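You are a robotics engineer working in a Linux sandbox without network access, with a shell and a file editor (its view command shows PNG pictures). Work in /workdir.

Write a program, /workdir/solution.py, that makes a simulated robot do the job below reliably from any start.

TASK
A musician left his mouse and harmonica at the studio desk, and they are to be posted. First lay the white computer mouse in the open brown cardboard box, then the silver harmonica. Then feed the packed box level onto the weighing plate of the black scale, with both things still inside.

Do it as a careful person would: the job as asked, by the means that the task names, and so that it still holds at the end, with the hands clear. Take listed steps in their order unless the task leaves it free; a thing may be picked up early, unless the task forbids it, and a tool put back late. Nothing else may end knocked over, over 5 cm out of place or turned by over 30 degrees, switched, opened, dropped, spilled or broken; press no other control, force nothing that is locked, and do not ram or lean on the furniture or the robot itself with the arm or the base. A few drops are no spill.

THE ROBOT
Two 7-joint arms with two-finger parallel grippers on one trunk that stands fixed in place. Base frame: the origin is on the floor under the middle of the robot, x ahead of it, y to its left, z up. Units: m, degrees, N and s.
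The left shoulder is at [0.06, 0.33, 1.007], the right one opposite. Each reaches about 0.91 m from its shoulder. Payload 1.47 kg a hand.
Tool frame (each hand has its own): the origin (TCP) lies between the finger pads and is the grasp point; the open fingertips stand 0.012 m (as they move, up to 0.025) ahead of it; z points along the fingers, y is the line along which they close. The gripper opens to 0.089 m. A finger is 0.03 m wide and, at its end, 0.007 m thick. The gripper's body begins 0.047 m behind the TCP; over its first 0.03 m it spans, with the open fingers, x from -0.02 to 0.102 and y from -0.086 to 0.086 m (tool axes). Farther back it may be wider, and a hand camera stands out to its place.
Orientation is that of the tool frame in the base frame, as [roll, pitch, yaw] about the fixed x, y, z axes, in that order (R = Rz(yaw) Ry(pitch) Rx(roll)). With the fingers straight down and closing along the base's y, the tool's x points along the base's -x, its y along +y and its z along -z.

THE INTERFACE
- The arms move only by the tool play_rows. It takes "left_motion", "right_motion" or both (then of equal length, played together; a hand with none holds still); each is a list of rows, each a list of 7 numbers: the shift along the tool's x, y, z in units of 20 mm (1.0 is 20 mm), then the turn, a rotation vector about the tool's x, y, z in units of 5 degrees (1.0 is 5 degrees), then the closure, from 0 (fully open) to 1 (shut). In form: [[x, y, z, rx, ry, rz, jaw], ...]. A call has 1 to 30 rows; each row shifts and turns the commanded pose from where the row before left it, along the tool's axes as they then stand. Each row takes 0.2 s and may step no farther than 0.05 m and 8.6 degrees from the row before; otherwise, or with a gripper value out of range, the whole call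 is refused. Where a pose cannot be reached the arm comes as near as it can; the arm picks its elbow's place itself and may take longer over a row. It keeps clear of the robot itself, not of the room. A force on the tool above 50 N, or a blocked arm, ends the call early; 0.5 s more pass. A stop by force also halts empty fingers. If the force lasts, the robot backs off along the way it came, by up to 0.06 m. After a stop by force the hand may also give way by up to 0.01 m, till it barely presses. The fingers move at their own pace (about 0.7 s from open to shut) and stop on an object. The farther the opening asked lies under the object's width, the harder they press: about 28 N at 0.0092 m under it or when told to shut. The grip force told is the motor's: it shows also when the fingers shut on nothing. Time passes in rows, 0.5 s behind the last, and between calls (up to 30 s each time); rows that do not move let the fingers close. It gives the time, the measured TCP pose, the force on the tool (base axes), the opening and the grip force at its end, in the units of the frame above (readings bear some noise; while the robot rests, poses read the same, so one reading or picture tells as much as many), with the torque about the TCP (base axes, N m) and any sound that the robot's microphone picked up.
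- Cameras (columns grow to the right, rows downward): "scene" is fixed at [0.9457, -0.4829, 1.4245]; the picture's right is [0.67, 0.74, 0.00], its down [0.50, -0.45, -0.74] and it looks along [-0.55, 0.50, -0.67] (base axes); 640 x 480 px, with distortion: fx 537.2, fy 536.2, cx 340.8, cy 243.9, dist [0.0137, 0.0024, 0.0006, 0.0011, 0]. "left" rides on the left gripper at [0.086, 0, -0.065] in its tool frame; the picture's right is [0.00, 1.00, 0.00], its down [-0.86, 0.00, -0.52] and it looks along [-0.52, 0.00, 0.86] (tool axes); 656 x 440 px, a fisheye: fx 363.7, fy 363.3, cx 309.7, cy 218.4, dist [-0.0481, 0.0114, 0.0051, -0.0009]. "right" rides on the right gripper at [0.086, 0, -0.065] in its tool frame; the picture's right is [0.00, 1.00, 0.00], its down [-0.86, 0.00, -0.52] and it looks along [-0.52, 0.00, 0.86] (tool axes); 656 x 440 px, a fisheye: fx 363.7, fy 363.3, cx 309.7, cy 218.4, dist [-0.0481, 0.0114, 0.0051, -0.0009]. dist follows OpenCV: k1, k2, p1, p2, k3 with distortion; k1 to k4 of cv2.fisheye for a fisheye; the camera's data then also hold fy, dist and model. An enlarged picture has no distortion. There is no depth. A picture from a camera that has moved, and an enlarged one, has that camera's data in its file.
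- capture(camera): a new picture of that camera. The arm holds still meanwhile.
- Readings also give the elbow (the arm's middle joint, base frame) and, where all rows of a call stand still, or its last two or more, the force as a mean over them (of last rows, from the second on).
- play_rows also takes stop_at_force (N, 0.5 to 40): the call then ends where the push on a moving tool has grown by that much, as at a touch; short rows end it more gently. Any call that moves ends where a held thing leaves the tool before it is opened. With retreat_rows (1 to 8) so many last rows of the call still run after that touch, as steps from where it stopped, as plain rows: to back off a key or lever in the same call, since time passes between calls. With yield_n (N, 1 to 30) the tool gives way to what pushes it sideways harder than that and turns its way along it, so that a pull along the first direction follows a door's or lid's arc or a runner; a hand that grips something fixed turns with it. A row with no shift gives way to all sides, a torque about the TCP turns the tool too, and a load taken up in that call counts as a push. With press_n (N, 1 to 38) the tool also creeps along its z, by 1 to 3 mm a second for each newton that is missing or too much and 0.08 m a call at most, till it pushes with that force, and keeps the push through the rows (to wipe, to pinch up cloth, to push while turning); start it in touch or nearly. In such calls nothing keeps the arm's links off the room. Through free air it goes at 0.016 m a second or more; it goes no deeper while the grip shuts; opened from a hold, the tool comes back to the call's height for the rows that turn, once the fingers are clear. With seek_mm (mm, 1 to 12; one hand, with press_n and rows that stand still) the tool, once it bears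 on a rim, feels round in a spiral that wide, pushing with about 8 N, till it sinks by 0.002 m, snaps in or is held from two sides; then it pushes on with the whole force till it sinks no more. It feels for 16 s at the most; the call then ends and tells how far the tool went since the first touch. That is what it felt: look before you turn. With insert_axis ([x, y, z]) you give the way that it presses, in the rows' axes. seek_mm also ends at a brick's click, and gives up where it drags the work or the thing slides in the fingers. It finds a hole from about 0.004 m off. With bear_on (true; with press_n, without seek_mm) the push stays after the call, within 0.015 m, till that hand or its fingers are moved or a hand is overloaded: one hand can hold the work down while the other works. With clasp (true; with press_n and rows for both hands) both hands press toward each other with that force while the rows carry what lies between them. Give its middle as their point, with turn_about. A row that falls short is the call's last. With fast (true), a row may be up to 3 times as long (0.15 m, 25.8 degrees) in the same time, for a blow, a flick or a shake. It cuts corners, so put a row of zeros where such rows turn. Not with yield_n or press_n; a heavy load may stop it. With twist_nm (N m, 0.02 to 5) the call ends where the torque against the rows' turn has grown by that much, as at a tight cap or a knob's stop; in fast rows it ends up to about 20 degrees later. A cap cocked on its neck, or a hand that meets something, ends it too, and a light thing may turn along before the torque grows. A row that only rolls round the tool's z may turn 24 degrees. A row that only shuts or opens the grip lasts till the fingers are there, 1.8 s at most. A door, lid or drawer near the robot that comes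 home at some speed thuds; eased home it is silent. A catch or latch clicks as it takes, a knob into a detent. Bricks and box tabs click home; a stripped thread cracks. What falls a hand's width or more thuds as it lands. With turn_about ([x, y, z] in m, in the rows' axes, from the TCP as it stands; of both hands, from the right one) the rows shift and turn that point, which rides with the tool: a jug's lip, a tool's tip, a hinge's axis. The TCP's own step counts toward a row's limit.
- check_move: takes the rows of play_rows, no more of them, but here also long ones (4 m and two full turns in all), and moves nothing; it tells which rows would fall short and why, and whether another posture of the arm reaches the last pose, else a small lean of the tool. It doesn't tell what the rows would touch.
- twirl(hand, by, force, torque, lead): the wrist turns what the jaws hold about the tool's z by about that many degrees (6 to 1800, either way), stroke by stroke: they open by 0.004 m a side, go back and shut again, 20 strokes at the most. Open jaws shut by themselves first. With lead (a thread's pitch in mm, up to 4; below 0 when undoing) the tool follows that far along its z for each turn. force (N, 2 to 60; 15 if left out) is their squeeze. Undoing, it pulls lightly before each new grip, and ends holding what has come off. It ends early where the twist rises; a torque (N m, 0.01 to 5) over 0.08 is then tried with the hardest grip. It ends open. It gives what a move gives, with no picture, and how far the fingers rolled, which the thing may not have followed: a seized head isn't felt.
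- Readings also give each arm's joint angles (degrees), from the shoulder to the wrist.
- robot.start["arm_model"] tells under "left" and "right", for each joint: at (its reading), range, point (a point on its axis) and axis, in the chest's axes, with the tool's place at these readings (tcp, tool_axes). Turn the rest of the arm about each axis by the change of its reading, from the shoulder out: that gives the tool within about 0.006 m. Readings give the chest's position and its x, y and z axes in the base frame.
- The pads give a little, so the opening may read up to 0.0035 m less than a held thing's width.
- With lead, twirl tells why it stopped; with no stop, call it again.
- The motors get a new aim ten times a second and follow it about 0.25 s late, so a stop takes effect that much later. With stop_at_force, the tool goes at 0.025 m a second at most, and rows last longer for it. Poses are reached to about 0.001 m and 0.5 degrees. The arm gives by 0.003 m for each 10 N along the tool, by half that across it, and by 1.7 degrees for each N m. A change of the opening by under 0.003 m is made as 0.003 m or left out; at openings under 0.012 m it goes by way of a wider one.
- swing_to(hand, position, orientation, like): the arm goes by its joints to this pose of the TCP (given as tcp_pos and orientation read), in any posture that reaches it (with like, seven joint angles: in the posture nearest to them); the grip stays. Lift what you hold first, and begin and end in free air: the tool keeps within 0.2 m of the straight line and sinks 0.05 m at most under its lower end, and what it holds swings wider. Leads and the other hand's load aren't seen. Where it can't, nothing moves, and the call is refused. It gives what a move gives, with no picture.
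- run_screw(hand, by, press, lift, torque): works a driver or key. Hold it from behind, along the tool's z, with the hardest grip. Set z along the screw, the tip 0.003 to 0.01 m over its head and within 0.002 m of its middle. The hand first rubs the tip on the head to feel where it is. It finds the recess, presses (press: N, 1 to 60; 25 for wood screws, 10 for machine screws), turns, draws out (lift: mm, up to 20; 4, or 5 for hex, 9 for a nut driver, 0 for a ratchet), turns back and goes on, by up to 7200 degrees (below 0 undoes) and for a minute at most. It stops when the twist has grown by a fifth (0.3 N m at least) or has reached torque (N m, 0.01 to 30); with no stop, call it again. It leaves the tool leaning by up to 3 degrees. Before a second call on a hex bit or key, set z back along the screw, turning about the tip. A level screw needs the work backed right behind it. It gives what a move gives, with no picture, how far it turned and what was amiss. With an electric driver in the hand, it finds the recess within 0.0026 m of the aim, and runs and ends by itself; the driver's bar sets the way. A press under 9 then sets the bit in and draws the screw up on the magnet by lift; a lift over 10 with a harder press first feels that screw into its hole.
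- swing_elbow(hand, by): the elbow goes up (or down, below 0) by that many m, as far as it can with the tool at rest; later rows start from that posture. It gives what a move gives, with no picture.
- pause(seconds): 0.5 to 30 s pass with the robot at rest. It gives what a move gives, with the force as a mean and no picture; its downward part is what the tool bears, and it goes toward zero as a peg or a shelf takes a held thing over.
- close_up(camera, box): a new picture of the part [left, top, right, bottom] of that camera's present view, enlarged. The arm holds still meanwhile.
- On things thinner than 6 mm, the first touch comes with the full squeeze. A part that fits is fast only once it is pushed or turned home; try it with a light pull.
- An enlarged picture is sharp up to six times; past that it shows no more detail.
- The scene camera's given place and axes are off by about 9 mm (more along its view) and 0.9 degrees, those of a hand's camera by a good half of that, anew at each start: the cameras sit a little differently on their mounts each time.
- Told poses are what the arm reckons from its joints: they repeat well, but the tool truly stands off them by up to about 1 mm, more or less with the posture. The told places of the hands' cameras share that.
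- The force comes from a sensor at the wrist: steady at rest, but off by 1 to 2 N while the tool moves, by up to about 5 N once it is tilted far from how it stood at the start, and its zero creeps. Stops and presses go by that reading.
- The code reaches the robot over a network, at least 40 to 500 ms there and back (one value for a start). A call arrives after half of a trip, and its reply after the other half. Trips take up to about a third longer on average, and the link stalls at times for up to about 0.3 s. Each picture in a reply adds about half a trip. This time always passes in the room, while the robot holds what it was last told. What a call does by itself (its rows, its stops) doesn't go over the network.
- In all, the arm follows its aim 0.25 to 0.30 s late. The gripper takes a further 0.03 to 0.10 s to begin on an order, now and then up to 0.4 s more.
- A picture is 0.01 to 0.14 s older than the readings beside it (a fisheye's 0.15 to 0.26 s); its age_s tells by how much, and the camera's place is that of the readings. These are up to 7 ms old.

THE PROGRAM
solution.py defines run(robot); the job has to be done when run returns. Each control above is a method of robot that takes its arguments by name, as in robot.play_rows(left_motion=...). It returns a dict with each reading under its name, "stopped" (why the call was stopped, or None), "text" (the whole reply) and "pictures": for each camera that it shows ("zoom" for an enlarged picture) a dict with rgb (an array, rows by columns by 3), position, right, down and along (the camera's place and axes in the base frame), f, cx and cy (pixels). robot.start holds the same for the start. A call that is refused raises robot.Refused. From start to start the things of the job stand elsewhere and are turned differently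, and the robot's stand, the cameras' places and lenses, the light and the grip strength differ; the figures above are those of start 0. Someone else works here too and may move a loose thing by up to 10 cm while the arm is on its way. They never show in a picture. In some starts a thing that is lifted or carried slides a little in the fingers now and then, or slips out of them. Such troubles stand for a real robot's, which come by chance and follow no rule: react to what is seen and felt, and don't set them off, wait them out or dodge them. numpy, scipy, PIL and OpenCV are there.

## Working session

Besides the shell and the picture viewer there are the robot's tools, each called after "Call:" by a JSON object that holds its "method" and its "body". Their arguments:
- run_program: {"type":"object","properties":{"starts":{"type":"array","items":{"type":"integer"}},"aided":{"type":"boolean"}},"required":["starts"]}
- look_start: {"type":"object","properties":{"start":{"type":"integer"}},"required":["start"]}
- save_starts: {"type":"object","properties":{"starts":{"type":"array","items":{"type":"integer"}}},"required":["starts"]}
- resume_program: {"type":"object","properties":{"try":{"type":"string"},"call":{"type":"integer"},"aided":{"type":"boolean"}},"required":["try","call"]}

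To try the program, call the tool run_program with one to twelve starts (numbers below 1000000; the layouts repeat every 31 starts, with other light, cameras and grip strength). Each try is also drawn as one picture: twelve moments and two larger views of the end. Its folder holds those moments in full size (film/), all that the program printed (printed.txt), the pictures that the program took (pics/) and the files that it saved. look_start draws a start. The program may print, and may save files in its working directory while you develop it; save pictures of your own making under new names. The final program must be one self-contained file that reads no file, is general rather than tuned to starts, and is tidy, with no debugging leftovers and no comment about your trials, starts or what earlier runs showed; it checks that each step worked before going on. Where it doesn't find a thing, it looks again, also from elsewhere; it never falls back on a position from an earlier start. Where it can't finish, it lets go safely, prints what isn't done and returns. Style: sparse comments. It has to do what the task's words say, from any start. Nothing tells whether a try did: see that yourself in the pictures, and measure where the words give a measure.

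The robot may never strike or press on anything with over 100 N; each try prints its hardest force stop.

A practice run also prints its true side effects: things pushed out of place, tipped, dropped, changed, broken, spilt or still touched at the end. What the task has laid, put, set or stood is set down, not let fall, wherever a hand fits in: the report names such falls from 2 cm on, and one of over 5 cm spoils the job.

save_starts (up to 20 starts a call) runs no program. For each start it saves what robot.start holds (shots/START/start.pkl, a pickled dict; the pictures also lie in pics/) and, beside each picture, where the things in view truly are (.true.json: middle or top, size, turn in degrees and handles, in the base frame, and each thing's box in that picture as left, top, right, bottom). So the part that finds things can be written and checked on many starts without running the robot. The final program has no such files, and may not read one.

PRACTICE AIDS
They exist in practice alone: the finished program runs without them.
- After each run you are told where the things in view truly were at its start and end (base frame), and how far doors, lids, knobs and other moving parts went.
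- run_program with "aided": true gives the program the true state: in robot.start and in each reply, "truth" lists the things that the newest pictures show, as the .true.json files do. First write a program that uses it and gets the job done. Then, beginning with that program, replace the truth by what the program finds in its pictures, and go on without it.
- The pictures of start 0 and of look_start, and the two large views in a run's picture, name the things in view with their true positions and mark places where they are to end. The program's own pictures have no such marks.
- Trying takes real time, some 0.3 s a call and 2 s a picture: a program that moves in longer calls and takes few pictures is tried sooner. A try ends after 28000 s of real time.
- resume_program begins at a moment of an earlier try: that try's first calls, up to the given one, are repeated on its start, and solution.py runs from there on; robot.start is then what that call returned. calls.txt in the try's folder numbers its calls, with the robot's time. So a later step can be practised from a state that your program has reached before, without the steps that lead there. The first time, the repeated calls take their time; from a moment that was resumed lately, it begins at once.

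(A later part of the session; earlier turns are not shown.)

```bash
cd /workdir && ls && cat src/a_geom.py && cat src/b_see.py
```

```text
base.py
cam.py
gm.py
mont.py
pics
runs
shots
solution.py
src
start0
summ.py
sweep.py
t1.py
v
"""Pack the mouse and the harmonica into the box, then set the box on the scale.

A pose is [x, y, z, yaw, lean_x, lean_y] in metres and degrees: a turn about the vertical,
then a lean (a level rotation vector). A thing's origin is the middle of its underside and
its x runs along its length. A hand's yaw points to its camera and is not wrapped.
"""
from copy import copy
from dataclasses import dataclass
from itertools import product

import cv2
import numpy as np
from scipy.optimize import least_squares
from scipy.spatial.transform import Rotation

DESK = 0.76
HANDS = ("left", "right")
SIDE = {"left": 1, "right": -1}
FULL_OPEN = 0.089
FINGERS_DOWN = np.diag([1.0, -1.0, -1.0])

# Length, width, height and corner radius.
SIZE = {
    "mouse": (0.103, 0.059, 0.026, 0.022),
    "harmonica": (0.088, 0.025, 0.018, 0.002),
    "box": (0.19, 0.15, 0.04, 0.0),
    "scale": (0.22, 0.17, 0.018, 0.018),
}
ITEMS = ("mouse", "harmonica")
CARD = 0.003
# In the scale's frame, whose x points away from its display.
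PLATE = (0.018, 0.0, 0.018)
DISPLAY = (-0.083, 0.0, 0.018)
TARE_BUTTON = (-0.086, -0.055, 0.0)


class Setback(Exception):
    """A step did not work out; the job goes on from a fresh look."""


def wrap(angle, period=360.0):
    return (angle + period / 2) % period - period / 2


def pose_at(point, yaw=0.0, lean=(0.0, 0.0)):
    return np.array([*point, yaw, *lean], float)


def shifted(pose, by):
    return pose + np.r_[by, 0.0, 0.0, 0.0]


def axes(pose):
    zero = np.zeros_like(pose[..., 3])
    lean = Rotation.from_rotvec(np.stack([pose[..., 4], pose[..., 5], zero], -1), degrees=True)
    turn = Rotation.from_rotvec(np.stack([zero, zero, pose[..., 3]], -1), degrees=True)
    return (lean * turn).as_matrix()


def to_world(pose, points):
    points = np.asarray(points, float)
    origin = pose[..., None, :3] if points.ndim == 2 else pose[..., :3]
    return points @ np.swapaxes(axes(pose), -1, -2) + origin


def to_local(pose, points):
    return (points - pose[:3]) @ axes(pose)


def pose_from(point, matrix, near_yaw):
    up = matrix[:, 2]
    hinge = np.array([-up[1], up[0], 0.0])
    sine = np.linalg.norm(hinge)
    lean = hinge * np.degrees(np.arctan2(sine, up[2])) / max(sine, 1e-12)
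    ahead = Rotation.from_rotvec(-lean, degrees=True).apply(matrix[:, 0])
    yaw = np.degrees(np.arctan2(ahead[1], ahead[0]))
    return pose_at(point, near_yaw + wrap(yaw - near_yaw), lean[:2])


def compose(frame, local):
    return pose_from(to_world(frame, local[:3]), axes(frame) @ axes(local), frame[3] + local[3])


def relative(frame, pose):
    return pose_from(to_local(frame, pose[:3]), axes(frame).T @ axes(pose), pose[3] - frame[3])


def inverse(pose):
    return relative(pose, np.zeros(6))


def gap(a, b):
    return float(np.linalg.norm(a[:2] - b[:2]))


def tilt(pose):
    return float(np.hypot(pose[4], pose[5]))


def outline(length, width, radius, count, z=0.0):
    """Evenly spaced points round a rounded rectangle, and their outward normals."""
    turn = np.radians(np.add.outer([0, 90, 180, 270], np.linspace(0, 90, 7)))
    signs = np.array([[1, 1], [-1, 1], [-1, -1], [1, -1]])
    centres = signs * [length / 2 - radius, width / 2 - radius]
    normals = np.stack([np.cos(turn), np.sin(turn)], -1)
    path = np.dstack([centres[:, None] + radius * normals, normals]).reshape(-1, 4)
    path = np.vstack([path, path[:1]])
    run = np.r_[0, np.cumsum(np.linalg.norm(np.diff(path[:, :2], axis=0), axis=1) + 1e-9)]
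    stops = (np.arange(count) + 0.5) / count * run[-1]
    x, y, nx, ny = (np.interp(stops, run, column) for column in path.T)
    return np.c_[x, y, np.full(count, z)], np.c_[nx, ny, np.zeros(count)]


def lattice(half_x, half_y, nx, ny, z=0.0):
    xs, ys = np.linspace(-half_x, half_x, nx), np.linspace(-half_y, half_y, ny)
    return np.array([(x, y, z) for x in xs for y in ys])


def body_points(name):
    length, width, height, radius = SIZE[name]
    count = int((length + width) / 0.003)
    rings = [outline(length, width, radius, count, z)[0] for z in (0.0, height)]
    return np.vstack(rings + [lattice(length / 3, width / 3, 7, 5)])


def tip_ahead(opening):
    """How far the fingertips stand ahead of the TCP; they advance as the jaws close."""
    return np.sqrt(0.055 ** 2 - (opening / 2 - 0.009) ** 2) - 0.030


def loft(sections, step):
    """Surface points of a solid given by its sections (z, x0, x1, y0, y1)."""
    points = []
    for a, b in zip(np.array(sections[:-1]), np.array(sections[1:])):
        for z, x0, x1, y0, y1 in np.linspace(a, b, int(np.abs(a - b).max() / step) + 2):
            xs = np.linspace(x0, x1, int((x1 - x0) / step) + 2)
            ys = np.linspace(y0, y1, int((y1 - y0) / step) + 2)
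            points += [*product(xs, (y0, y1), [z]), *product((x0, x1), ys[1:-1], [z])]
    return np.array(points) @ FINGERS_DOWN


def finger_parts(opening):
    t, y = tip_ahead(opening), opening / 2
    pad = [(t, -0.016, 0.016, y, y + 0.007), (t - 0.024, -0.016, 0.016, y, y + 0.01),
           (t - 0.04, -0.016, 0.016, y, y + 0.02)]
    link = [(t - 0.036, -0.012, 0.012, y, y + 0.02),
            (t - 0.06, -0.009, 0.009, y + 0.01, y + 0.042),
            (t - 0.07, -0.009, 0.009, y + 0.01, y + 0.042), (-0.095, -0.009, 0.009, 0.03, 0.05)]
    parts = [loft(pad, 0.006), loft(link, 0.01)]
    return parts + [part * [1, -1, 1] for part in parts]


PALM = loft([(-0.047, -0.02, 0.02, -0.045, 0.045), (-0.09, -0.03, 0.03, -0.054, 0.054),
             (-0.16, -0.041, 0.041, -0.056, 0.056), (-0.27, -0.04, 0.04, -0.04, 0.04)], 0.02)
BACK_BLOCK = loft([(-0.075, -0.063, -0.03, -0.018, 0.018),
                   (-0.125, -0.063, -0.03, -0.018, 0.018)], 0.015)
CAMERA_MOUNT = loft([(-0.054, 0.092, 0.098, -0.015, 0.015), (-0.075, 0.072, 0.113, -0.015, 0.015),
                     (-0.095, 0.065, 0.1, -0.015, 0.015), (-0.13, 0.035, 0.05, -0.008, 0.008)],
                    0.015)


def hand_points(opening):
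    return np.vstack([*finger_parts(opening), PALM, BACK_BLOCK, CAMERA_MOUNT])


# ---------------------------------------------------------------- seeing

class View:
    """A hand camera's picture as colour layers, NaN where the view is blocked."""

    def __init__(self, picture, mount_shift=0.0):
        self.picture = picture
        self.position = np.asarray(picture["position"], float) + mount_shift
        self.frame = np.array([picture[k] for k in ("right", "down", "along")], float)
        smooth = cv2.GaussianBlur(np.asarray(picture["rgb"], np.float32), (0, 0), 0.8)
        red, green, blue = cv2.split(np.log(smooth + 8))
        warm = red - blue
        wood = (warm > 0.45) & (red > 4.2)
        light = red - (np.median(red[wood]) if wood.any() else 5.0)
        self.layers = {
            "light": light,
            "warm": warm,
            "hue": red - 1.55 * green + 0.55 * blue,
            "rim": 2 * green - red,
            "dull": np.maximum(np.minimum(warm, 1.0), 1.5 * (-0.55 - light).clip(None, 0.5)),
        }

    def pixels(self, points):
        p = self.picture
        x, y, z = np.moveaxis((points - self.position) @ self.frame.T, -1, 0)
        radius = np.hypot(x, y) + 1e-9
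        angle = np.minimum(np.arctan2(radius, z), 1.5)
        bent = angle * np.polyval([*p["dist"][3::-1], 1.0], angle ** 2) / radius
        return np.stack([p["cx"] + p["f"] * bent * x, p["cy"] + p["fy"] * bent * y], -1)

    def hiding(self, solids):
        """The same view without the pixels that these convex point sets cover."""
        mask = np.zeros(self.layers["light"].shape, np.uint8)
        for points in solids:
            cv2.fillConvexPoly(mask, cv2.convexHull(np.int32(self.pixels(points))), 1)
        hidden = cv2.dilate(mask, np.ones((9, 9), np.uint8)) > 0
        other = copy(self)
        other.layers = {k: np.where(hidden, np.float32("nan"), v) for k, v in self.layers.items()}
        return other

    def sample(self, layer, points):
        where = np.float32(self.pixels(points))
        return cv2.remap(self.layers[layer], where, None, cv2.INTER_LINEAR, borderValue=np.nan)


def step_up(value, scale):
    return np.tanh(value / scale)


# Each model lists its tests as (weight, votes); votes run from -1 to 1, one row per probe.

def box_model(at, fine):
    rim, out = outline(0.187, 0.147, 0.0, 96 if fine else 32, SIZE["box"][2])
    top = at("rim", rim)
    inner, outer = (step_up(top - at("rim", rim + d * out), 0.12) for d in (-0.005, 0.005))
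    inside = at("hue", rim - 0.012 * out)
    return [(1.0, inner), (1.0, outer), (1.0, np.minimum(inner, outer)),
            (0.7, step_up(at("hue", rim + 0.03 * out) - inside, 0.04)),
            (0.5, step_up(at("warm", rim) - 0.3, 0.1))]


def scale_model(at, fine):
    edge, out = outline(*SIZE["scale"][:2], SIZE["scale"][3], 64 if fine else 24, 0.016)
    within = at("light", edge - 0.005 * out)
    display = lattice(0.008, 0.025, 2, 4) + DISPLAY
    return [(2.0, step_up(at("light", edge + 0.005 * out) - within - 0.15, 0.7)),
            (1.0, step_up(-0.6 - at("light", edge - 0.012 * out), 0.2)),
            (1.0, step_up(0.4 - at("dull", display), 0.15))]


def pale_thing(at, edge, out, middle, span, contrast):
    rise = [step_up(at("dull", edge + d * out) - at("dull", edge - d * out) - 0.03, contrast)
            for d in span]
    return [(2.0 / len(span), votes) for votes in rise] + [
        (1.0, step_up(0.42 - at("dull", middle), 0.12))]


def mouse_model(at, fine):
    edge, out = outline(0.102, 0.058, 0.022, 48 if fine else 20, 0.012)
    middle = lattice(0.035, 0.015, 4, 3, 0.02)
    tests = pale_thing(at, edge, out, middle, (0.003, 0.007) if fine else (0.007,), 0.12)
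    return tests + [(0.5, step_up(at("light", middle) + 0.25, 0.2))]


def harmonica_model(at, fine):
    edge, out = outline(0.076, 0.022, 0.002, 40 if fine else 18, 0.016)
    middle = lattice(0.03, 0.004, 5, 2, 0.018)
    return pale_thing(at, edge, out, middle, (0.003, 0.006) if fine else (0.006,), 0.3)


# The model, the yaws to scan and the height at which its outline lies.
MODELS = {
    "box": (box_model, np.arange(0, 180, 3), 0.04),
    "scale": (scale_model, np.arange(0, 360, 6), 0.016),
    "mouse": (mouse_model, np.arange(0, 180, 10), 0.014),
    "harmonica": (harmonica_model, np.arange(0, 180, 7.5), 0.017),
}


def tally(tests):
    """The weighted mean vote, with unseen probes counting nothing, and the share seen."""
    total = sum(weight for weight, _ in tests)
    score = sum(weight * np.nansum(votes, 0) / len(votes) for weight, votes in tests)
    seen = sum(weight * np.isfinite(votes).mean(0) for weight, votes in tests)
    return score / total, seen / total


def desk_map(area, cell, z):
    xs, ys = np.arange(*area[:2], cell), np.arange(*area[2:], cell)
    return np.stack(np.broadcast_arrays(xs[:, None], ys, z), -1)


def scan(name, view, area, z, count=4):
    """The likeliest places of a thing that stands at height z with its middle in the area."""
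    model, yaws, height = MODELS[name]
    cell = 0.003
    pad = int((np.hypot(*SIZE[name][:2]) / 2 + 0.035) / cell)
    grid = desk_map(np.add(area, pad * cell * np.array([-1, 1, -1, 1])), cell, z + height)
    layers = {k: view.sample(k, grid) for k in view.layers}
    stride = 2 if name == "scale" else 1
    places = grid[pad:-pad:stride, pad:-pad:stride]
    rows, columns = np.subtract(grid.shape[:2], 2 * pad)
    scores = []
    for yaw in yaws:
        def at(layer, points):
            offsets = np.rint(to_world(pose_at((0, 0, 0), yaw), points)[:, :2] / cell) + pad
            return np.array([layers[layer][i:i + rows:stride, j:j + columns:stride]
                             for i, j in offsets.astype(int)])
        scores.append(tally(model(at, False))[0])
    best, turn = np.max(scores, 0), np.argmax(scores, 0)
    found = []
    for _ in range(count):
        peak = np.unravel_index(best.argmax(), best.shape)
        found.append(pose_at((*places[peak][:2], z), yaws[turn[peak]]))
        best[np.linalg.norm(places - places[peak], axis=-1) < 0.025] = -1
    return found


def rate(name, views, poses):
    """How well each pose explains the views, and how much of the thing they show."""
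    frames, origins = np.swapaxes(axes(poses), 1, 2), poses[:, None, :3]
    results = [tally(MODELS[name][0](
        lambda layer, points: view.sample(layer, points @ frames + origins).T, True))
        for view in views]
    return np.sum(results, 0)


@dataclass
class Sighting:
    pose: np.ndarray
    score: float
    seen: float

    @property
    def quality(self):
        return self.score / max(self.seen, 0.45)


def refine(name, views, pose, spread=(0.004, 0.004, 0, 4, 0, 0), rounds=7):
    """Fit a pose to the views by the cross-entropy method."""
    noise = np.random.default_rng(0).standard_normal((rounds, 120, 6))
    shape = np.diag(np.array(spread, float))
    for draws in noise:
        poses = pose + np.vstack([draws, -draws]) @ shape
        score, seen = rate(name, views, poses)
        elite = poses[np.argsort(-score / np.maximum(seen, 0.3))[:24]]
        values, vectors = np.linalg.eigh(0.7 * np.cov((elite - pose).T) + 0.15 * shape.T @ shape)
        pose, shape = elite.mean(0), (vectors * np.sqrt(values.clip(0))).T
    return Sighting(pose, *rate(name, views, pose[None])[:, 0])


def mount_offset(brightest, picture, hand_pose):
    """How far the camera truly sits from its told place, from where the open fingertips show."""
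    view, tip = View(picture), tip_ahead(FULL_OPEN) - 0.001
    image = np.log(cv2.GaussianBlur(brightest, (0, 0), 1.0) + 8).clip(None, 4.9)
    marks, shown = [], []
    for side in (1, -1):
        corners = to_world(hand_pose, [(x, side * y, -z) for x in (-0.015, 0.016)
                                       for y in (0.0452, 0.0514) for z in (tip, -0.02)])
        marks.append(to_world(hand_pose, (0.016, side * 0.0485, -tip)))
        u, v = np.int32(view.pixels(marks[-1]))
        finger = np.zeros(image.shape, np.uint8)
        cv2.fillConvexPoly(finger, cv2.convexHull(np.int32(np.rint(view.pixels(corners)))), 1)
        disc = cv2.getStructuringElement(cv2.MORPH_ELLIPSE, (9, 9))
        window = np.s_[v - 8:v + 24, u - 32:u + 32]
        inner = np.float32(finger - cv2.erode(finger, disc))[window]
        outer = np.float32(cv2.dilate(finger, disc) - finger)[window]
        contrast = cv2.matchTemplate(image[v - 48:v + 64, u - 72:u + 72],
                                     outer / outer.sum() - inner / inner.sum(), cv2.TM_CCORR)
        _, peak, _, place = cv2.minMaxLoc(contrast)
        if peak < 0.6:
            return None
        shown.append(view.pixels(marks[-1]) + place - 40)
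    fit = least_squares(lambda d: (view.pixels(np.array(marks) - d) - shown).ravel(), np.zeros(3),
                        x_scale=0.001)
    return fit.x @ axes(hand_pose) if np.linalg.norm(fit.x) < 0.016 else None
```

```bash
cd /workdir && cat t1.py cam.py base.py mont.py && cat solution.py
```

```text
import time,sys
exec(open('src/a_geom.py').read()+open('src/b_see.py').read())
import cam
def hp(st,h):
    R=Rotation.from_euler('xyz',st[h+'_orientation'],degrees=True).as_matrix()
    return pose_from(st[h+'_tcp_pos'],R@FINGERS_DOWN,180)
NM={'mouse':('computer mouse',90),'harmonica':('harmonica',0),'box':('mailing box',0),'scale':('kitchen scale',90)}
def tp(T,n):
    t=T[NM[n][0]];return pose_at((*t['centre'][:2],t['foot_top_z'][0]),t['yaw']+NM[n][1])
if __name__=='__main__':
  E={}
  for s in range(31):
    st=cam.load(s);T=cam.truth(s)
    for h in HANDS:
        p=st['pictures'][h];H=hp(st,h)
        m=mount_offset(np.float32(p['rgb'][...,0]),p,H)
        if m is None: print(s,h,'nocal');continue
        E.setdefault('m',[]).append(m)
        for tag,mm in (('raw',0*m),('cal',m)):
            v=View(p,axes(H)@mm).hiding([to_world(H,f) for f in finger_parts(.089)])
            for n in NM:
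                t=tp(T,n);r=refine(n,[v],t)
                if r.seen>.85: E.setdefault((n,tag),[]).append([*(r.pose-t)[:2]*1000,(r.pose-t)[3],r.quality])
  print(np.mean(E['m'],0)*1000,np.std(E['m'],0)*1000);del E['m']
  for k,e in sorted(E.items()): print(k,len(e),'mean',np.mean(e,0).round(2),'sd',np.std(e,0).round(2),'max',np.abs(e).max(0).round(1),'minq',np.min(e,0)[3].round(2))
import numpy as np,cv2,pickle,json
def load(s): return pickle.load(open(f'shots/{s}/start.pkl','rb'))
def truth(s):
    th={}
    for c in ['scene','right','left']:
        for t in json.load(open(f'shots/{s}/pics/000_{c}.true.json'))['things']:
            th[t['name']+('_top' if 'top' in t else '')]=t
    return th
def project(p,P):
    P=np.asarray(P,float); d=P-p['position']
    x,y,z=d@p['right'],d@p['down'],d@p['along']
    k=p.get('dist')
    if p.get('model')=='fisheye':
        r=np.hypot(x,y)+1e-12; t=np.arctan2(r,z); t2=t*t
        td=t*(1+t2*(k[0]+t2*(k[1]+t2*(k[2]+t2*k[3]))))
        a,b=td*x/r,td*y/r
    else:
        a,b=x/z,y/z
        if k is not None:
            r2=a*a+b*b; g=1+r2*(k[0]+r2*(k[1]+r2*k[4]))
            a,b=a*g+2*k[2]*a*b+k[3]*(r2+2*a*a), b*g+k[2]*(r2+2*b*b)+2*k[3]*a*b
    return np.stack([p['cx']+p['f']*a,p['cy']+p.get('fy',p['f'])*b],-1)
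import numpy as np, pickle
from scipy.spatial.transform import Rotation as Rot
SH={'left':np.array([.06,.33,1.007]),'right':np.array([.06,-.33,1.007])}
DOWN=np.diag([1.,-1,-1])
def frame(p):
    return Rot.from_rotvec([p[4],p[5],0],degrees=True).as_matrix()@Rot.from_euler('z',p[3],degrees=True).as_matrix()@DOWN
class B:
    def __init__(s,r): s.r=r;s.s=r.start;s.jaw={'left':0,'right':0};s.T={};s.note(r.start)
    def note(s,a):
        if 'left_tcp_pos' in a: s.s=a
        for t in (a.get('truth') or {}).get('things',[]) if isinstance(a.get('truth'),dict) else (a.get('truth') or []):
            s.T[t['name']+('_top' if 'top' in t else '')]=t
        return a
    def pose(s,h):
        R=Rot.from_euler('xyz',s.s[h+'_orientation'],degrees=True).as_matrix();p=np.array(s.s[h+'_tcp_pos'])
        z=-R[:,2];ax=np.cross([0,0,1],z);n=np.linalg.norm(ax)
        lean=ax/(n+1e-12)*np.degrees(np.arctan2(n,z[2]))
        x=Rot.from_rotvec(-lean,degrees=True).apply(R[:,0]);yaw=np.degrees(np.arctan2(x[1],x[0]))
        d=p-SH[h];g=np.degrees(np.arctan2(d[1],d[0]))+s.s[h+'_joint angles'][6]*(1 if h=='left' else -1)
        yaw+=360*round((g-yaw)/360)
        return np.r_[p,yaw,lean[:2]]
    def move(s,h,t,step=.04,turn=8,**k):
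        a=s.pose(h);t=np.array(t,float)
        n=max(1,int(np.ceil(max(np.linalg.norm(t[:3]-a[:3])/step,np.linalg.norm(t[3:]-a[3:])/turn))))
        P=[a+(t-a)*i/n for i in range(n+1)];rows=[]
        for u,v in zip(P,P[1:]):
            R=frame(u);rows.append([*(R.T@(v[:3]-u[:3])/.02),*(Rot.from_matrix(R.T@frame(v)).as_rotvec(degrees=True)/5),s.jaw[h]])
        for i in range(0,n,30):
            o=s.note(s.r.play_rows(**{h+'_motion':[[float(x) for x in r] for r in rows[i:i+30]]},**k))
            if o['stopped']:break
        s.rep(h,o,t);return o
    def rep(s,h,o,t=None):
        if o['stopped'] or t is None: print('%.1f'%o['time_s'],h[0],np.round(s.pose(h)[:3],4).tolist(),'F',o[h+'_ft_force'],'w',o[h+'_gripper_width'],o[h+'_finger_force'],(o['stopped'] or '')[:70])
    def grip(s,h,w):
        s.jaw[h]=float(np.clip(1-w/.089,0,1))
        o=s.note(s.r.play_rows(**{h+'_motion':[[0,0,0,0,0,0,s.jaw[h]]]}));s.rep(h,o);return o
    def cap(s,c): return s.note(s.r.capture(camera=c))
import sys,cv2,numpy as np
def mont(ims,cols,w=None):
    h=max(i.shape[0] for i in ims); W=max(i.shape[1] for i in ims)
    rows=(len(ims)+cols-1)//cols
    o=np.zeros((rows*h,cols*W,3),np.uint8)
    for k,i in enumerate(ims):
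        r,c=divmod(k,cols); o[r*h:r*h+i.shape[0],c*W:c*W+i.shape[1]]=i
    if w: o=cv2.resize(o,(w,int(o.shape[0]*w/o.shape[1])),interpolation=cv2.INTER_AREA)
    return o
if __name__=='__main__':
    ims=[]
    for f in sys.argv[3:]:
        i=cv2.imread(f); cv2.putText(i,f[-34:],(5,15),0,0.5,(0,255,255),1); ims.append(i)
    cv2.imwrite(sys.argv[1],mont(ims,int(sys.argv[2])))
import numpy as np, pickle
from scipy.spatial.transform import Rotation as Rot
SH={'left':np.array([.06,.33,1.007]),'right':np.array([.06,-.33,1.007])}
DOWN=np.diag([1.,-1,-1])
def frame(p):
    return Rot.from_rotvec([p[4],p[5],0],degrees=True).as_matrix()@Rot.from_euler('z',p[3],degrees=True).as_matrix()@DOWN
class B:
    def __init__(s,r): s.r=r;s.s=r.start;s.jaw={'left':0,'right':0};s.T={};s.note(r.start)
    def note(s,a):
        if 'left_tcp_pos' in a: s.s=a
        for t in (a.get('truth') or {}).get('things',[]) if isinstance(a.get('truth'),dict) else (a.get('truth') or []):
            s.T[t['name']+('_top' if 'top' in t else '')]=t
        return a
    def pose(s,h):
        R=Rot.from_euler('xyz',s.s[h+'_orientation'],degrees=True).as_matrix();p=np.array(s.s[h+'_tcp_pos'])
        z=-R[:,2];ax=np.cross([0,0,1],z);n=np.linalg.norm(ax)
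        lean=ax/(n+1e-12)*np.degrees(np.arctan2(n,z[2]))
        x=Rot.from_rotvec(-lean,degrees=True).apply(R[:,0]);yaw=np.degrees(np.arctan2(x[1],x[0]))
        d=p-SH[h];g=np.degrees(np.arctan2(d[1],d[0]))+s.s[h+'_joint angles'][6]*(1 if h=='left' else -1)
        yaw+=360*round((g-yaw)/360)
        return np.r_[p,yaw,lean[:2]]
    def move(s,h,t,step=.04,turn=8,**k):
        a=s.pose(h);t=np.array(t,float)
        n=max(1,int(np.ceil(max(np.linalg.norm(t[:3]-a[:3])/step,np.linalg.norm(t[3:]-a[3:])/turn))))
        P=[a+(t-a)*i/n for i in range(n+1)];rows=[]
        for u,v in zip(P,P[1:]):
            R=frame(u);rows.append([*(R.T@(v[:3]-u[:3])/.02),*(Rot.from_matrix(R.T@frame(v)).as_rotvec(degrees=True)/5),s.jaw[h]])
        for i in range(0,n,30):
            o=s.note(s.r.play_rows(**{h+'_motion':[[float(x) for x in r] for r in rows[i:i+30]]},**k))
            if o['stopped']:break
        s.rep(h,o,t);return o
    def rep(s,h,o,t=None):
        if o['stopped'] or t is None: print('%.1f'%o['time_s'],h[0],np.round(s.pose(h)[:3],4).tolist(),'F',o[h+'_ft_force'],'w',o[h+'_gripper_width'],o[h+'_finger_force'],(o['stopped'] or '')[:70])
    def grip(s,h,w):
        s.jaw[h]=float(np.clip(1-w/.089,0,1))
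        o=s.note(s.r.play_rows(**{h+'_motion':[[0,0,0,0,0,0,s.jaw[h]]]}));s.rep(h,o);return o
    def cap(s,c): return s.note(s.r.capture(camera=c))

def run(robot):
    b=B(robot);T=b.T
    def show(n,tag=''):
        b.cap('right');b.cap('scene');t=T[n];m=T['small video monitor'];print('   ',tag,n,t['centre'],t['yaw'],t['tilt'],'mon',m['centre'],m['yaw'])
    b.move('left',[.4,.4,1.05,-170,0,0])
    b.grip('right',0)
    for i in range(2):
        hc=T['harmonica']['centre']
        b.move('right',[hc[0],hc[1],.85,170,0,-20]);show('harmonica')
    for F,d in [(3,(-.0,-.06)),(5,(.05,0)),(5,(-.06,0)),(8,(.02,.033))]:
        hc=T['harmonica']['centre']
        b.move('right',[hc[0]+.005,hc[1],.82,170,0,-20])
        o=b.move('right',[hc[0]+.005,hc[1],.795,170,0,-20],step=.002,stop_at_force=2)
        q=b.pose('right');ax=(frame(q).T@[0,0,-1]).tolist()
        b.rep('right',robot.play_rows(right_motion=[[0,0,0,0,0,0,1]]*4,press_n=F,insert_axis=ax))
        q[:2]+=d
        o=b.move('right',q,step=.005,press_n=F,insert_axis=ax);b.rep('right',o);show('harmonica',d)
        q[2]=.85;b.move('right',q);show('harmonica')
    b.grip('right',.05)
    h=T['harmonica'];hc=h['centre'];hy=h['yaw']%180
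    b.move('right',[hc[0],hc[1],.83,hy,0,0]);show('harmonica','above')
    b.move('right',[hc[0],hc[1],.786,hy,0,0],stop_at_force=5);show('harmonica','down')
    b.grip('right',.012)
    o=b.move('right',[hc[0],hc[1],.835,hy,0,0],step=.015);show('harmonica')
```

View /workdir/start0/pics/000_scene.png

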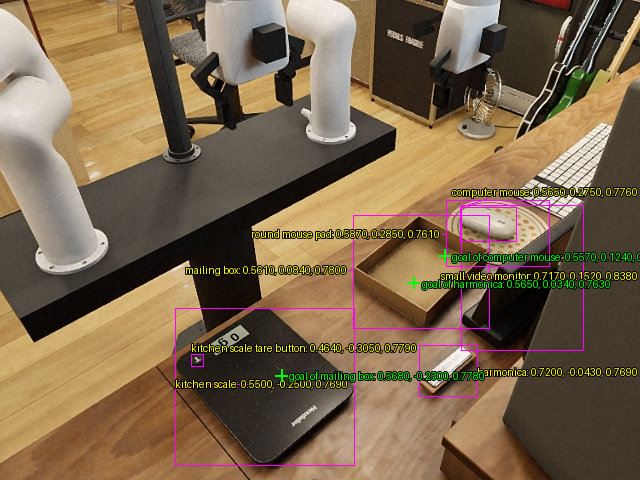

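```bash
cd /workdir && python3 mont.py v/a.png 2 shots/0/pics/000_left.png shots/0/pics/000_right.png shots/23/pics/000_left.png shots/23/pics/000_right.png shots/17/pics/000_left.png shots/17/pics/000_right.png && cat summ.py && python3 summ.py | head -80
```

```text
import json,pickle,sys,glob
for s in range(31):
    try: st=pickle.load(open(f'shots/{s}/start.pkl','rb'))
    except: continue
    th={}
    for c in ['scene','right','left']:
        for t in json.load(open(f'shots/{s}/pics/000_{c}.true.json'))['things']:
            th[(t['name'],'top' in t)]=t
    print('==',s,'L',st['left_tcp_pos'],st['left_orientation'],'R',st['right_tcp_pos'],st['right_orientation'],'chest',st['chest position'],'cam',st['pictures']['scene']['position'])
    for k,t in sorted(th.items()):
        if 'handles' in t: continue
        print('   ',k[0],t.get('centre',t.get('top')),t.get('size'),t.get('yaw'),t.get('foot_top_z',''))
== 0 L [0.4698, 0.2534, 1.018] [-180.0, 0.0, -180.0] R [0.3792, -0.0976, 1.079] [180.0, 0.0, 180.0] chest [0.0001, 0.0002, 1.007] cam [ 0.9457 -0.4829  1.4245]
    computer mouse [0.565, 0.275, 0.776] [0.059, 0.103, 0.026] -78.0 [0.763, 0.789]
    harmonica [0.72, -0.043, 0.769] [0.088, 0.025, 0.018] 88.0 [0.76, 0.778]
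    kitchen scale [0.55, -0.25, 0.769] [0.17, 0.22, 0.018] -90.0 [0.76, 0.778]
    kitchen scale pan [0.568, -0.25, 0.778] [0.146, 0.14] -90.0 
    mailing box [0.561, 0.084, 0.78] [0.19, 0.15, 0.04] -85.0 [0.76, 0.8]
    mailing box [0.561, 0.084, 0.763] [0.18, 0.14] -85.0 
    round mouse pad [0.587, 0.285, 0.761] [0.198, 0.198, 0.003] -90.0 [0.76, 0.763]
    small video monitor [0.717, 0.152, 0.838] [0.215, 0.075, 0.157] -92.0 [0.76, 0.917]
== 1 L [0.435, 0.1584, 1.0552] [-180.0, 0.0, -180.0] R [0.5172, -0.3677, 1.0053] [-180.0, 0.0, -179.9] chest [0.0001, 0.0001, 1.0071] cam [0.8555 0.3859 1.5157]
    blue patch lead [0.8, -0.55, 0.764] None None 
    computer mouse [0.565, 0.225, 0.776] [0.059, 0.103, 0.026] -78.0 [0.763, 0.789]
    first blue patch lead plug [0.78, -0.383, 0.766] [0.012, 0.012, 0.062] -1.0 [0.76, 0.773]
    first red patch lead plug [0.71, -0.373, 0.766] [0.012, 0.012, 0.062] -1.0 [0.76, 0.773]
    harmonica [0.72, -0.196, 0.769] [0.088, 0.025, 0.018] 97.0 [0.76, 0.778]
    kitchen scale [0.55, -0.3, 0.769] [0.17, 0.22, 0.018] -90.0 [0.76, 0.778]
    kitchen scale pan [0.568, -0.3, 0.778] [0.146, 0.14] -90.0 
    mailing box [0.502, -0.062, 0.78] [0.19, 0.15, 0.04] 29.0 [0.76, 0.8]
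    mailing box [0.502, -0.062, 0.763] [0.18, 0.14] 29.0 
    red patch lead [0.73, -0.54, 0.764] None None 
    round mouse pad [0.587, 0.235, 0.761] [0.198, 0.198, 0.003] -90.0 [0.76, 0.763]
    small video monitor [0.717, 0.103, 0.838] [0.215, 0.075, 0.157] -92.0 [0.76, 0.917]
== 2 L [0.4369, 0.1519, 1.0425] [-179.9, 0.0, 179.9] R [0.4007, -0.2328, 1.079] [-180.0, 0.1, 179.9] chest [0.0, -0.0001, 1.0069] cam [ 0.7502 -0.4664  1.5552]
    computer mouse [0.565, 0.275, 0.776] [0.059, 0.103, 0.026] -78.0 [0.763, 0.789]
    harmonica [0.676, -0.103, 0.769] [0.088, 0.025, 0.018] -59.0 [0.76, 0.778]
    kitchen scale [0.55, -0.25, 0.769] [0.17, 0.22, 0.018] -90.0 [0.76, 0.778]
    kitchen scale pan [0.568, -0.25, 0.778] [0.146, 0.14] -90.0 
    mailing box [0.523, -0.01, 0.78] [0.19, 0.15, 0.04] 74.0 [0.76, 0.8]
    mailing box [0.523, -0.01, 0.763] [0.18, 0.14] 74.0 
    round mouse pad [0.587, 0.285, 0.761] [0.198, 0.198, 0.003] -90.0 [0.76, 0.763]
    small video monitor [0.717, 0.152, 0.838] [0.215, 0.075, 0.157] -92.0 [0.76, 0.917]
== 3 L [0.4544, 0.0879, 0.9942] [-180.0, 0.0, 179.9] R [0.4126, -0.2092, 1.069] [180.0, 0.0, 180.0] chest [-0.0001, 0.0001, 1.0072] cam [ 0.887  -0.4141  1.5162]
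    computer mouse [0.515, 0.225, 0.776] [0.059, 0.103, 0.026] -78.0 [0.763, 0.789]
    first red patch lead plug [0.66, -0.373, 0.766] [0.012, 0.012, 0.062] -1.0 [0.76, 0.773]
    harmonica [0.593, -0.167, 0.769] [0.088, 0.025, 0.018] 17.0 [0.76, 0.778]
    kitchen scale [0.5, -0.3, 0.769] [0.17, 0.22, 0.018] -90.0 [0.76, 0.778]
    kitchen scale pan [0.518, -0.3, 0.778] [0.146, 0.14] -90.0 
    mailing box [0.5, -0.03, 0.78] [0.19, 0.15, 0.04] -90.0 [0.76, 0.8]
    mailing box [0.5, -0.03, 0.763] [0.18, 0.14] -90.0 
    round mouse pad [0.537, 0.235, 0.761] [0.198, 0.198, 0.003] -90.0 [0.76, 0.763]
    small video monitor [0.667, 0.102, 0.838] [0.215, 0.075, 0.157] -92.0 [0.76, 0.917]
== 4 L [0.3881, 0.0494, 1.0772] [-179.9, -0.1, 180.0] R [0.4825, -0.3493, 0.9832] [-179.9, -0.1, 179.9] chest [-0.0001, -0.0002, 1.007] cam [0.413  0.6337 1.4287]
    blue patch lead [0.75, -0.55, 0.764] None None 
    computer mouse [0.515, 0.225, 0.776] [0.059, 0.103, 0.026] -78.0 [0.763, 0.789]
    first blue patch lead plug [0.73, -0.383, 0.766] [0.012, 0.012, 0.062] -1.0 [0.76, 0.773]
    first red patch lead plug [0.66, -0.373, 0.766] [0.012, 0.012, 0.062] -1.0 [0.76, 0.773]
    harmonica [0.665, -0.29, 0.769] [0.088, 0.025, 0.018] 140.0 [0.76, 0.778]
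    kitchen scale [0.5, -0.3, 0.769] [0.17, 0.22, 0.018] -90.0 [0.76, 0.778]
    kitchen scale pan [0.518, -0.3, 0.778] [0.146, 0.14] -90.0 
    mailing box [0.459, -0.062, 0.78] [0.19, 0.15, 0.04] -27.0 [0.76, 0.8]
    mailing box [0.459, -0.062, 0.763] [0.18, 0.14] -27.0 
    red patch lead [0.68, -0.54, 0.764] None None 
    round mouse pad [0.537, 0.235, 0.761] [0.198, 0.198, 0.003] -90.0 [0.76, 0.763]
    small video monitor [0.667, 0.102, 0.838] [0.215, 0.075, 0.157] -92.0 [0.76, 0.917]
== 5 L [0.441, 0.1411, 1.0199] [-180.0, 0.0, 179.9] R [0.4305, -0.2379, 1.0859] [180.0, 0.0, 180.0] chest [-0.0, -0.0, 1.0069] cam [ 0.9294 -0.5733  1.3798]
    computer mouse [0.515, 0.225, 0.776] [0.059, 0.103, 0.026] -78.0 [0.763, 0.789]
    first red patch lead plug [0.66, -0.373, 0.766] [0.012, 0.012, 0.062] -1.0 [0.76, 0.773]
    harmonica [0.701, -0.121, 0.769] [0.088, 0.025, 0.018] 6.0 [0.76, 0.778]
    kitchen scale [0.5, -0.3, 0.769] [0.17, 0.22, 0.018] -90.0 [0.76, 0.778]
    kitchen scale pan [0.518, -0.3, 0.778] [0.146, 0.14] -90.0 
    mailing box [0.474, -0.044, 0.78] [0.19, 0.15, 0.04] -64.0 [0.76, 0.8]
    mailing box [0.474, -0.044, 0.763] [0.18, 0.14] -64.0 
    round mouse pad [0.537, 0.235, 0.761] [0.198, 0.198, 0.003] -90.0 [0.76, 0.763]
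    small video monitor [0.667, 0.102, 0.838] [0.215, 0.075, 0.157] -92.0 [0.76, 0.917]
== 6 L [0.4923, 0.1228, 0.9776] [-180.0, 0.0, -179.9] R [0.5495, -0.3182, 0.9802] [-180.0, 0.1, 180.0] chest [0.0001, 0.0, 1.0071] cam [0.9739 0.1427 1.5757]
    blue patch lead [0.8, -0.55, 0.764] None None 
    computer mouse [0.565, 0.225, 0.776] [0.059, 0.103, 0.026] -78.0 [0.763, 0.789]
    first blue patch lead plug [0.78, -0.383, 0.766] [0.012, 0.012, 0.062] -1.0 [0.76, 0.773]
    first red patch lead plug [0.71, -0.373, 0.766] [0.012, 0.012, 0.062] -1.0 [0.76, 0.773]
    harmonica [0.745, -0.145, 0.769] [0.088, 0.025, 0.018] -106.0 [0.76, 0.778]
    kitchen scale [0.55, -0.3, 0.769] [0.17, 0.22, 0.018] -90.0 [0.76, 0.778]
    kitchen scale pan [0.568, -0.3, 0.778] [0.146, 0.14] -90.0 
    mailing box [0.525, 0.001, 0.78] [0.19, 0.15, 0.04] -88.0 [0.76, 0.8]
    mailing box [0.525, 0.001, 0.763] [0.18, 0.14] -88.0 
    red patch lead [0.73, -0.54, 0.764] None None 
    round mouse pad [0.587, 0.235, 0.761] [0.198, 0.198, 0.003] -90.0 [0.76, 0.763]
    small video monitor [0.717, 0.103, 0.838] [0.215, 0.075, 0.157] -92.0 [0.76, 0.917]
== 7 L [0.4457, 0.1224, 1.0501] [179.9, 0.0, -180.0] R [0.4008, -0.232, 1.086] [180.0, 0.1, 179.9] chest [-0.0, -0.0001, 1.0069] cam [ 0.7217 -0.6575  1.4072]
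    computer mouse [0.515, 0.225, 0.776] [0.059, 0.103, 0.026] -78.0 [0.763, 0.789]
    first red patch lead plug [0.66, -0.373, 0.766] [0.012, 0.012, 0.062] -1.0 [0.76, 0.773]Traceback (most recent call last):
  File "/workdir/summ.py", line 12, in <module>
    print('   ',k[0],t.get('centre',t.get('top')),t.get('size'),t.get('yaw'),t.get('foot_top_z',''))
    ~~~~~^^^^^^^^^^^^^^^^^^^^^^^^^^^^^^^^^^^^^^^^^^^^^^^^^^^^^^^^^^^^^^^^^^^^^^^^^^^^^^^^^^^^^^^^^^^
BrokenPipeError: [Errno 32] Broken pipe
```

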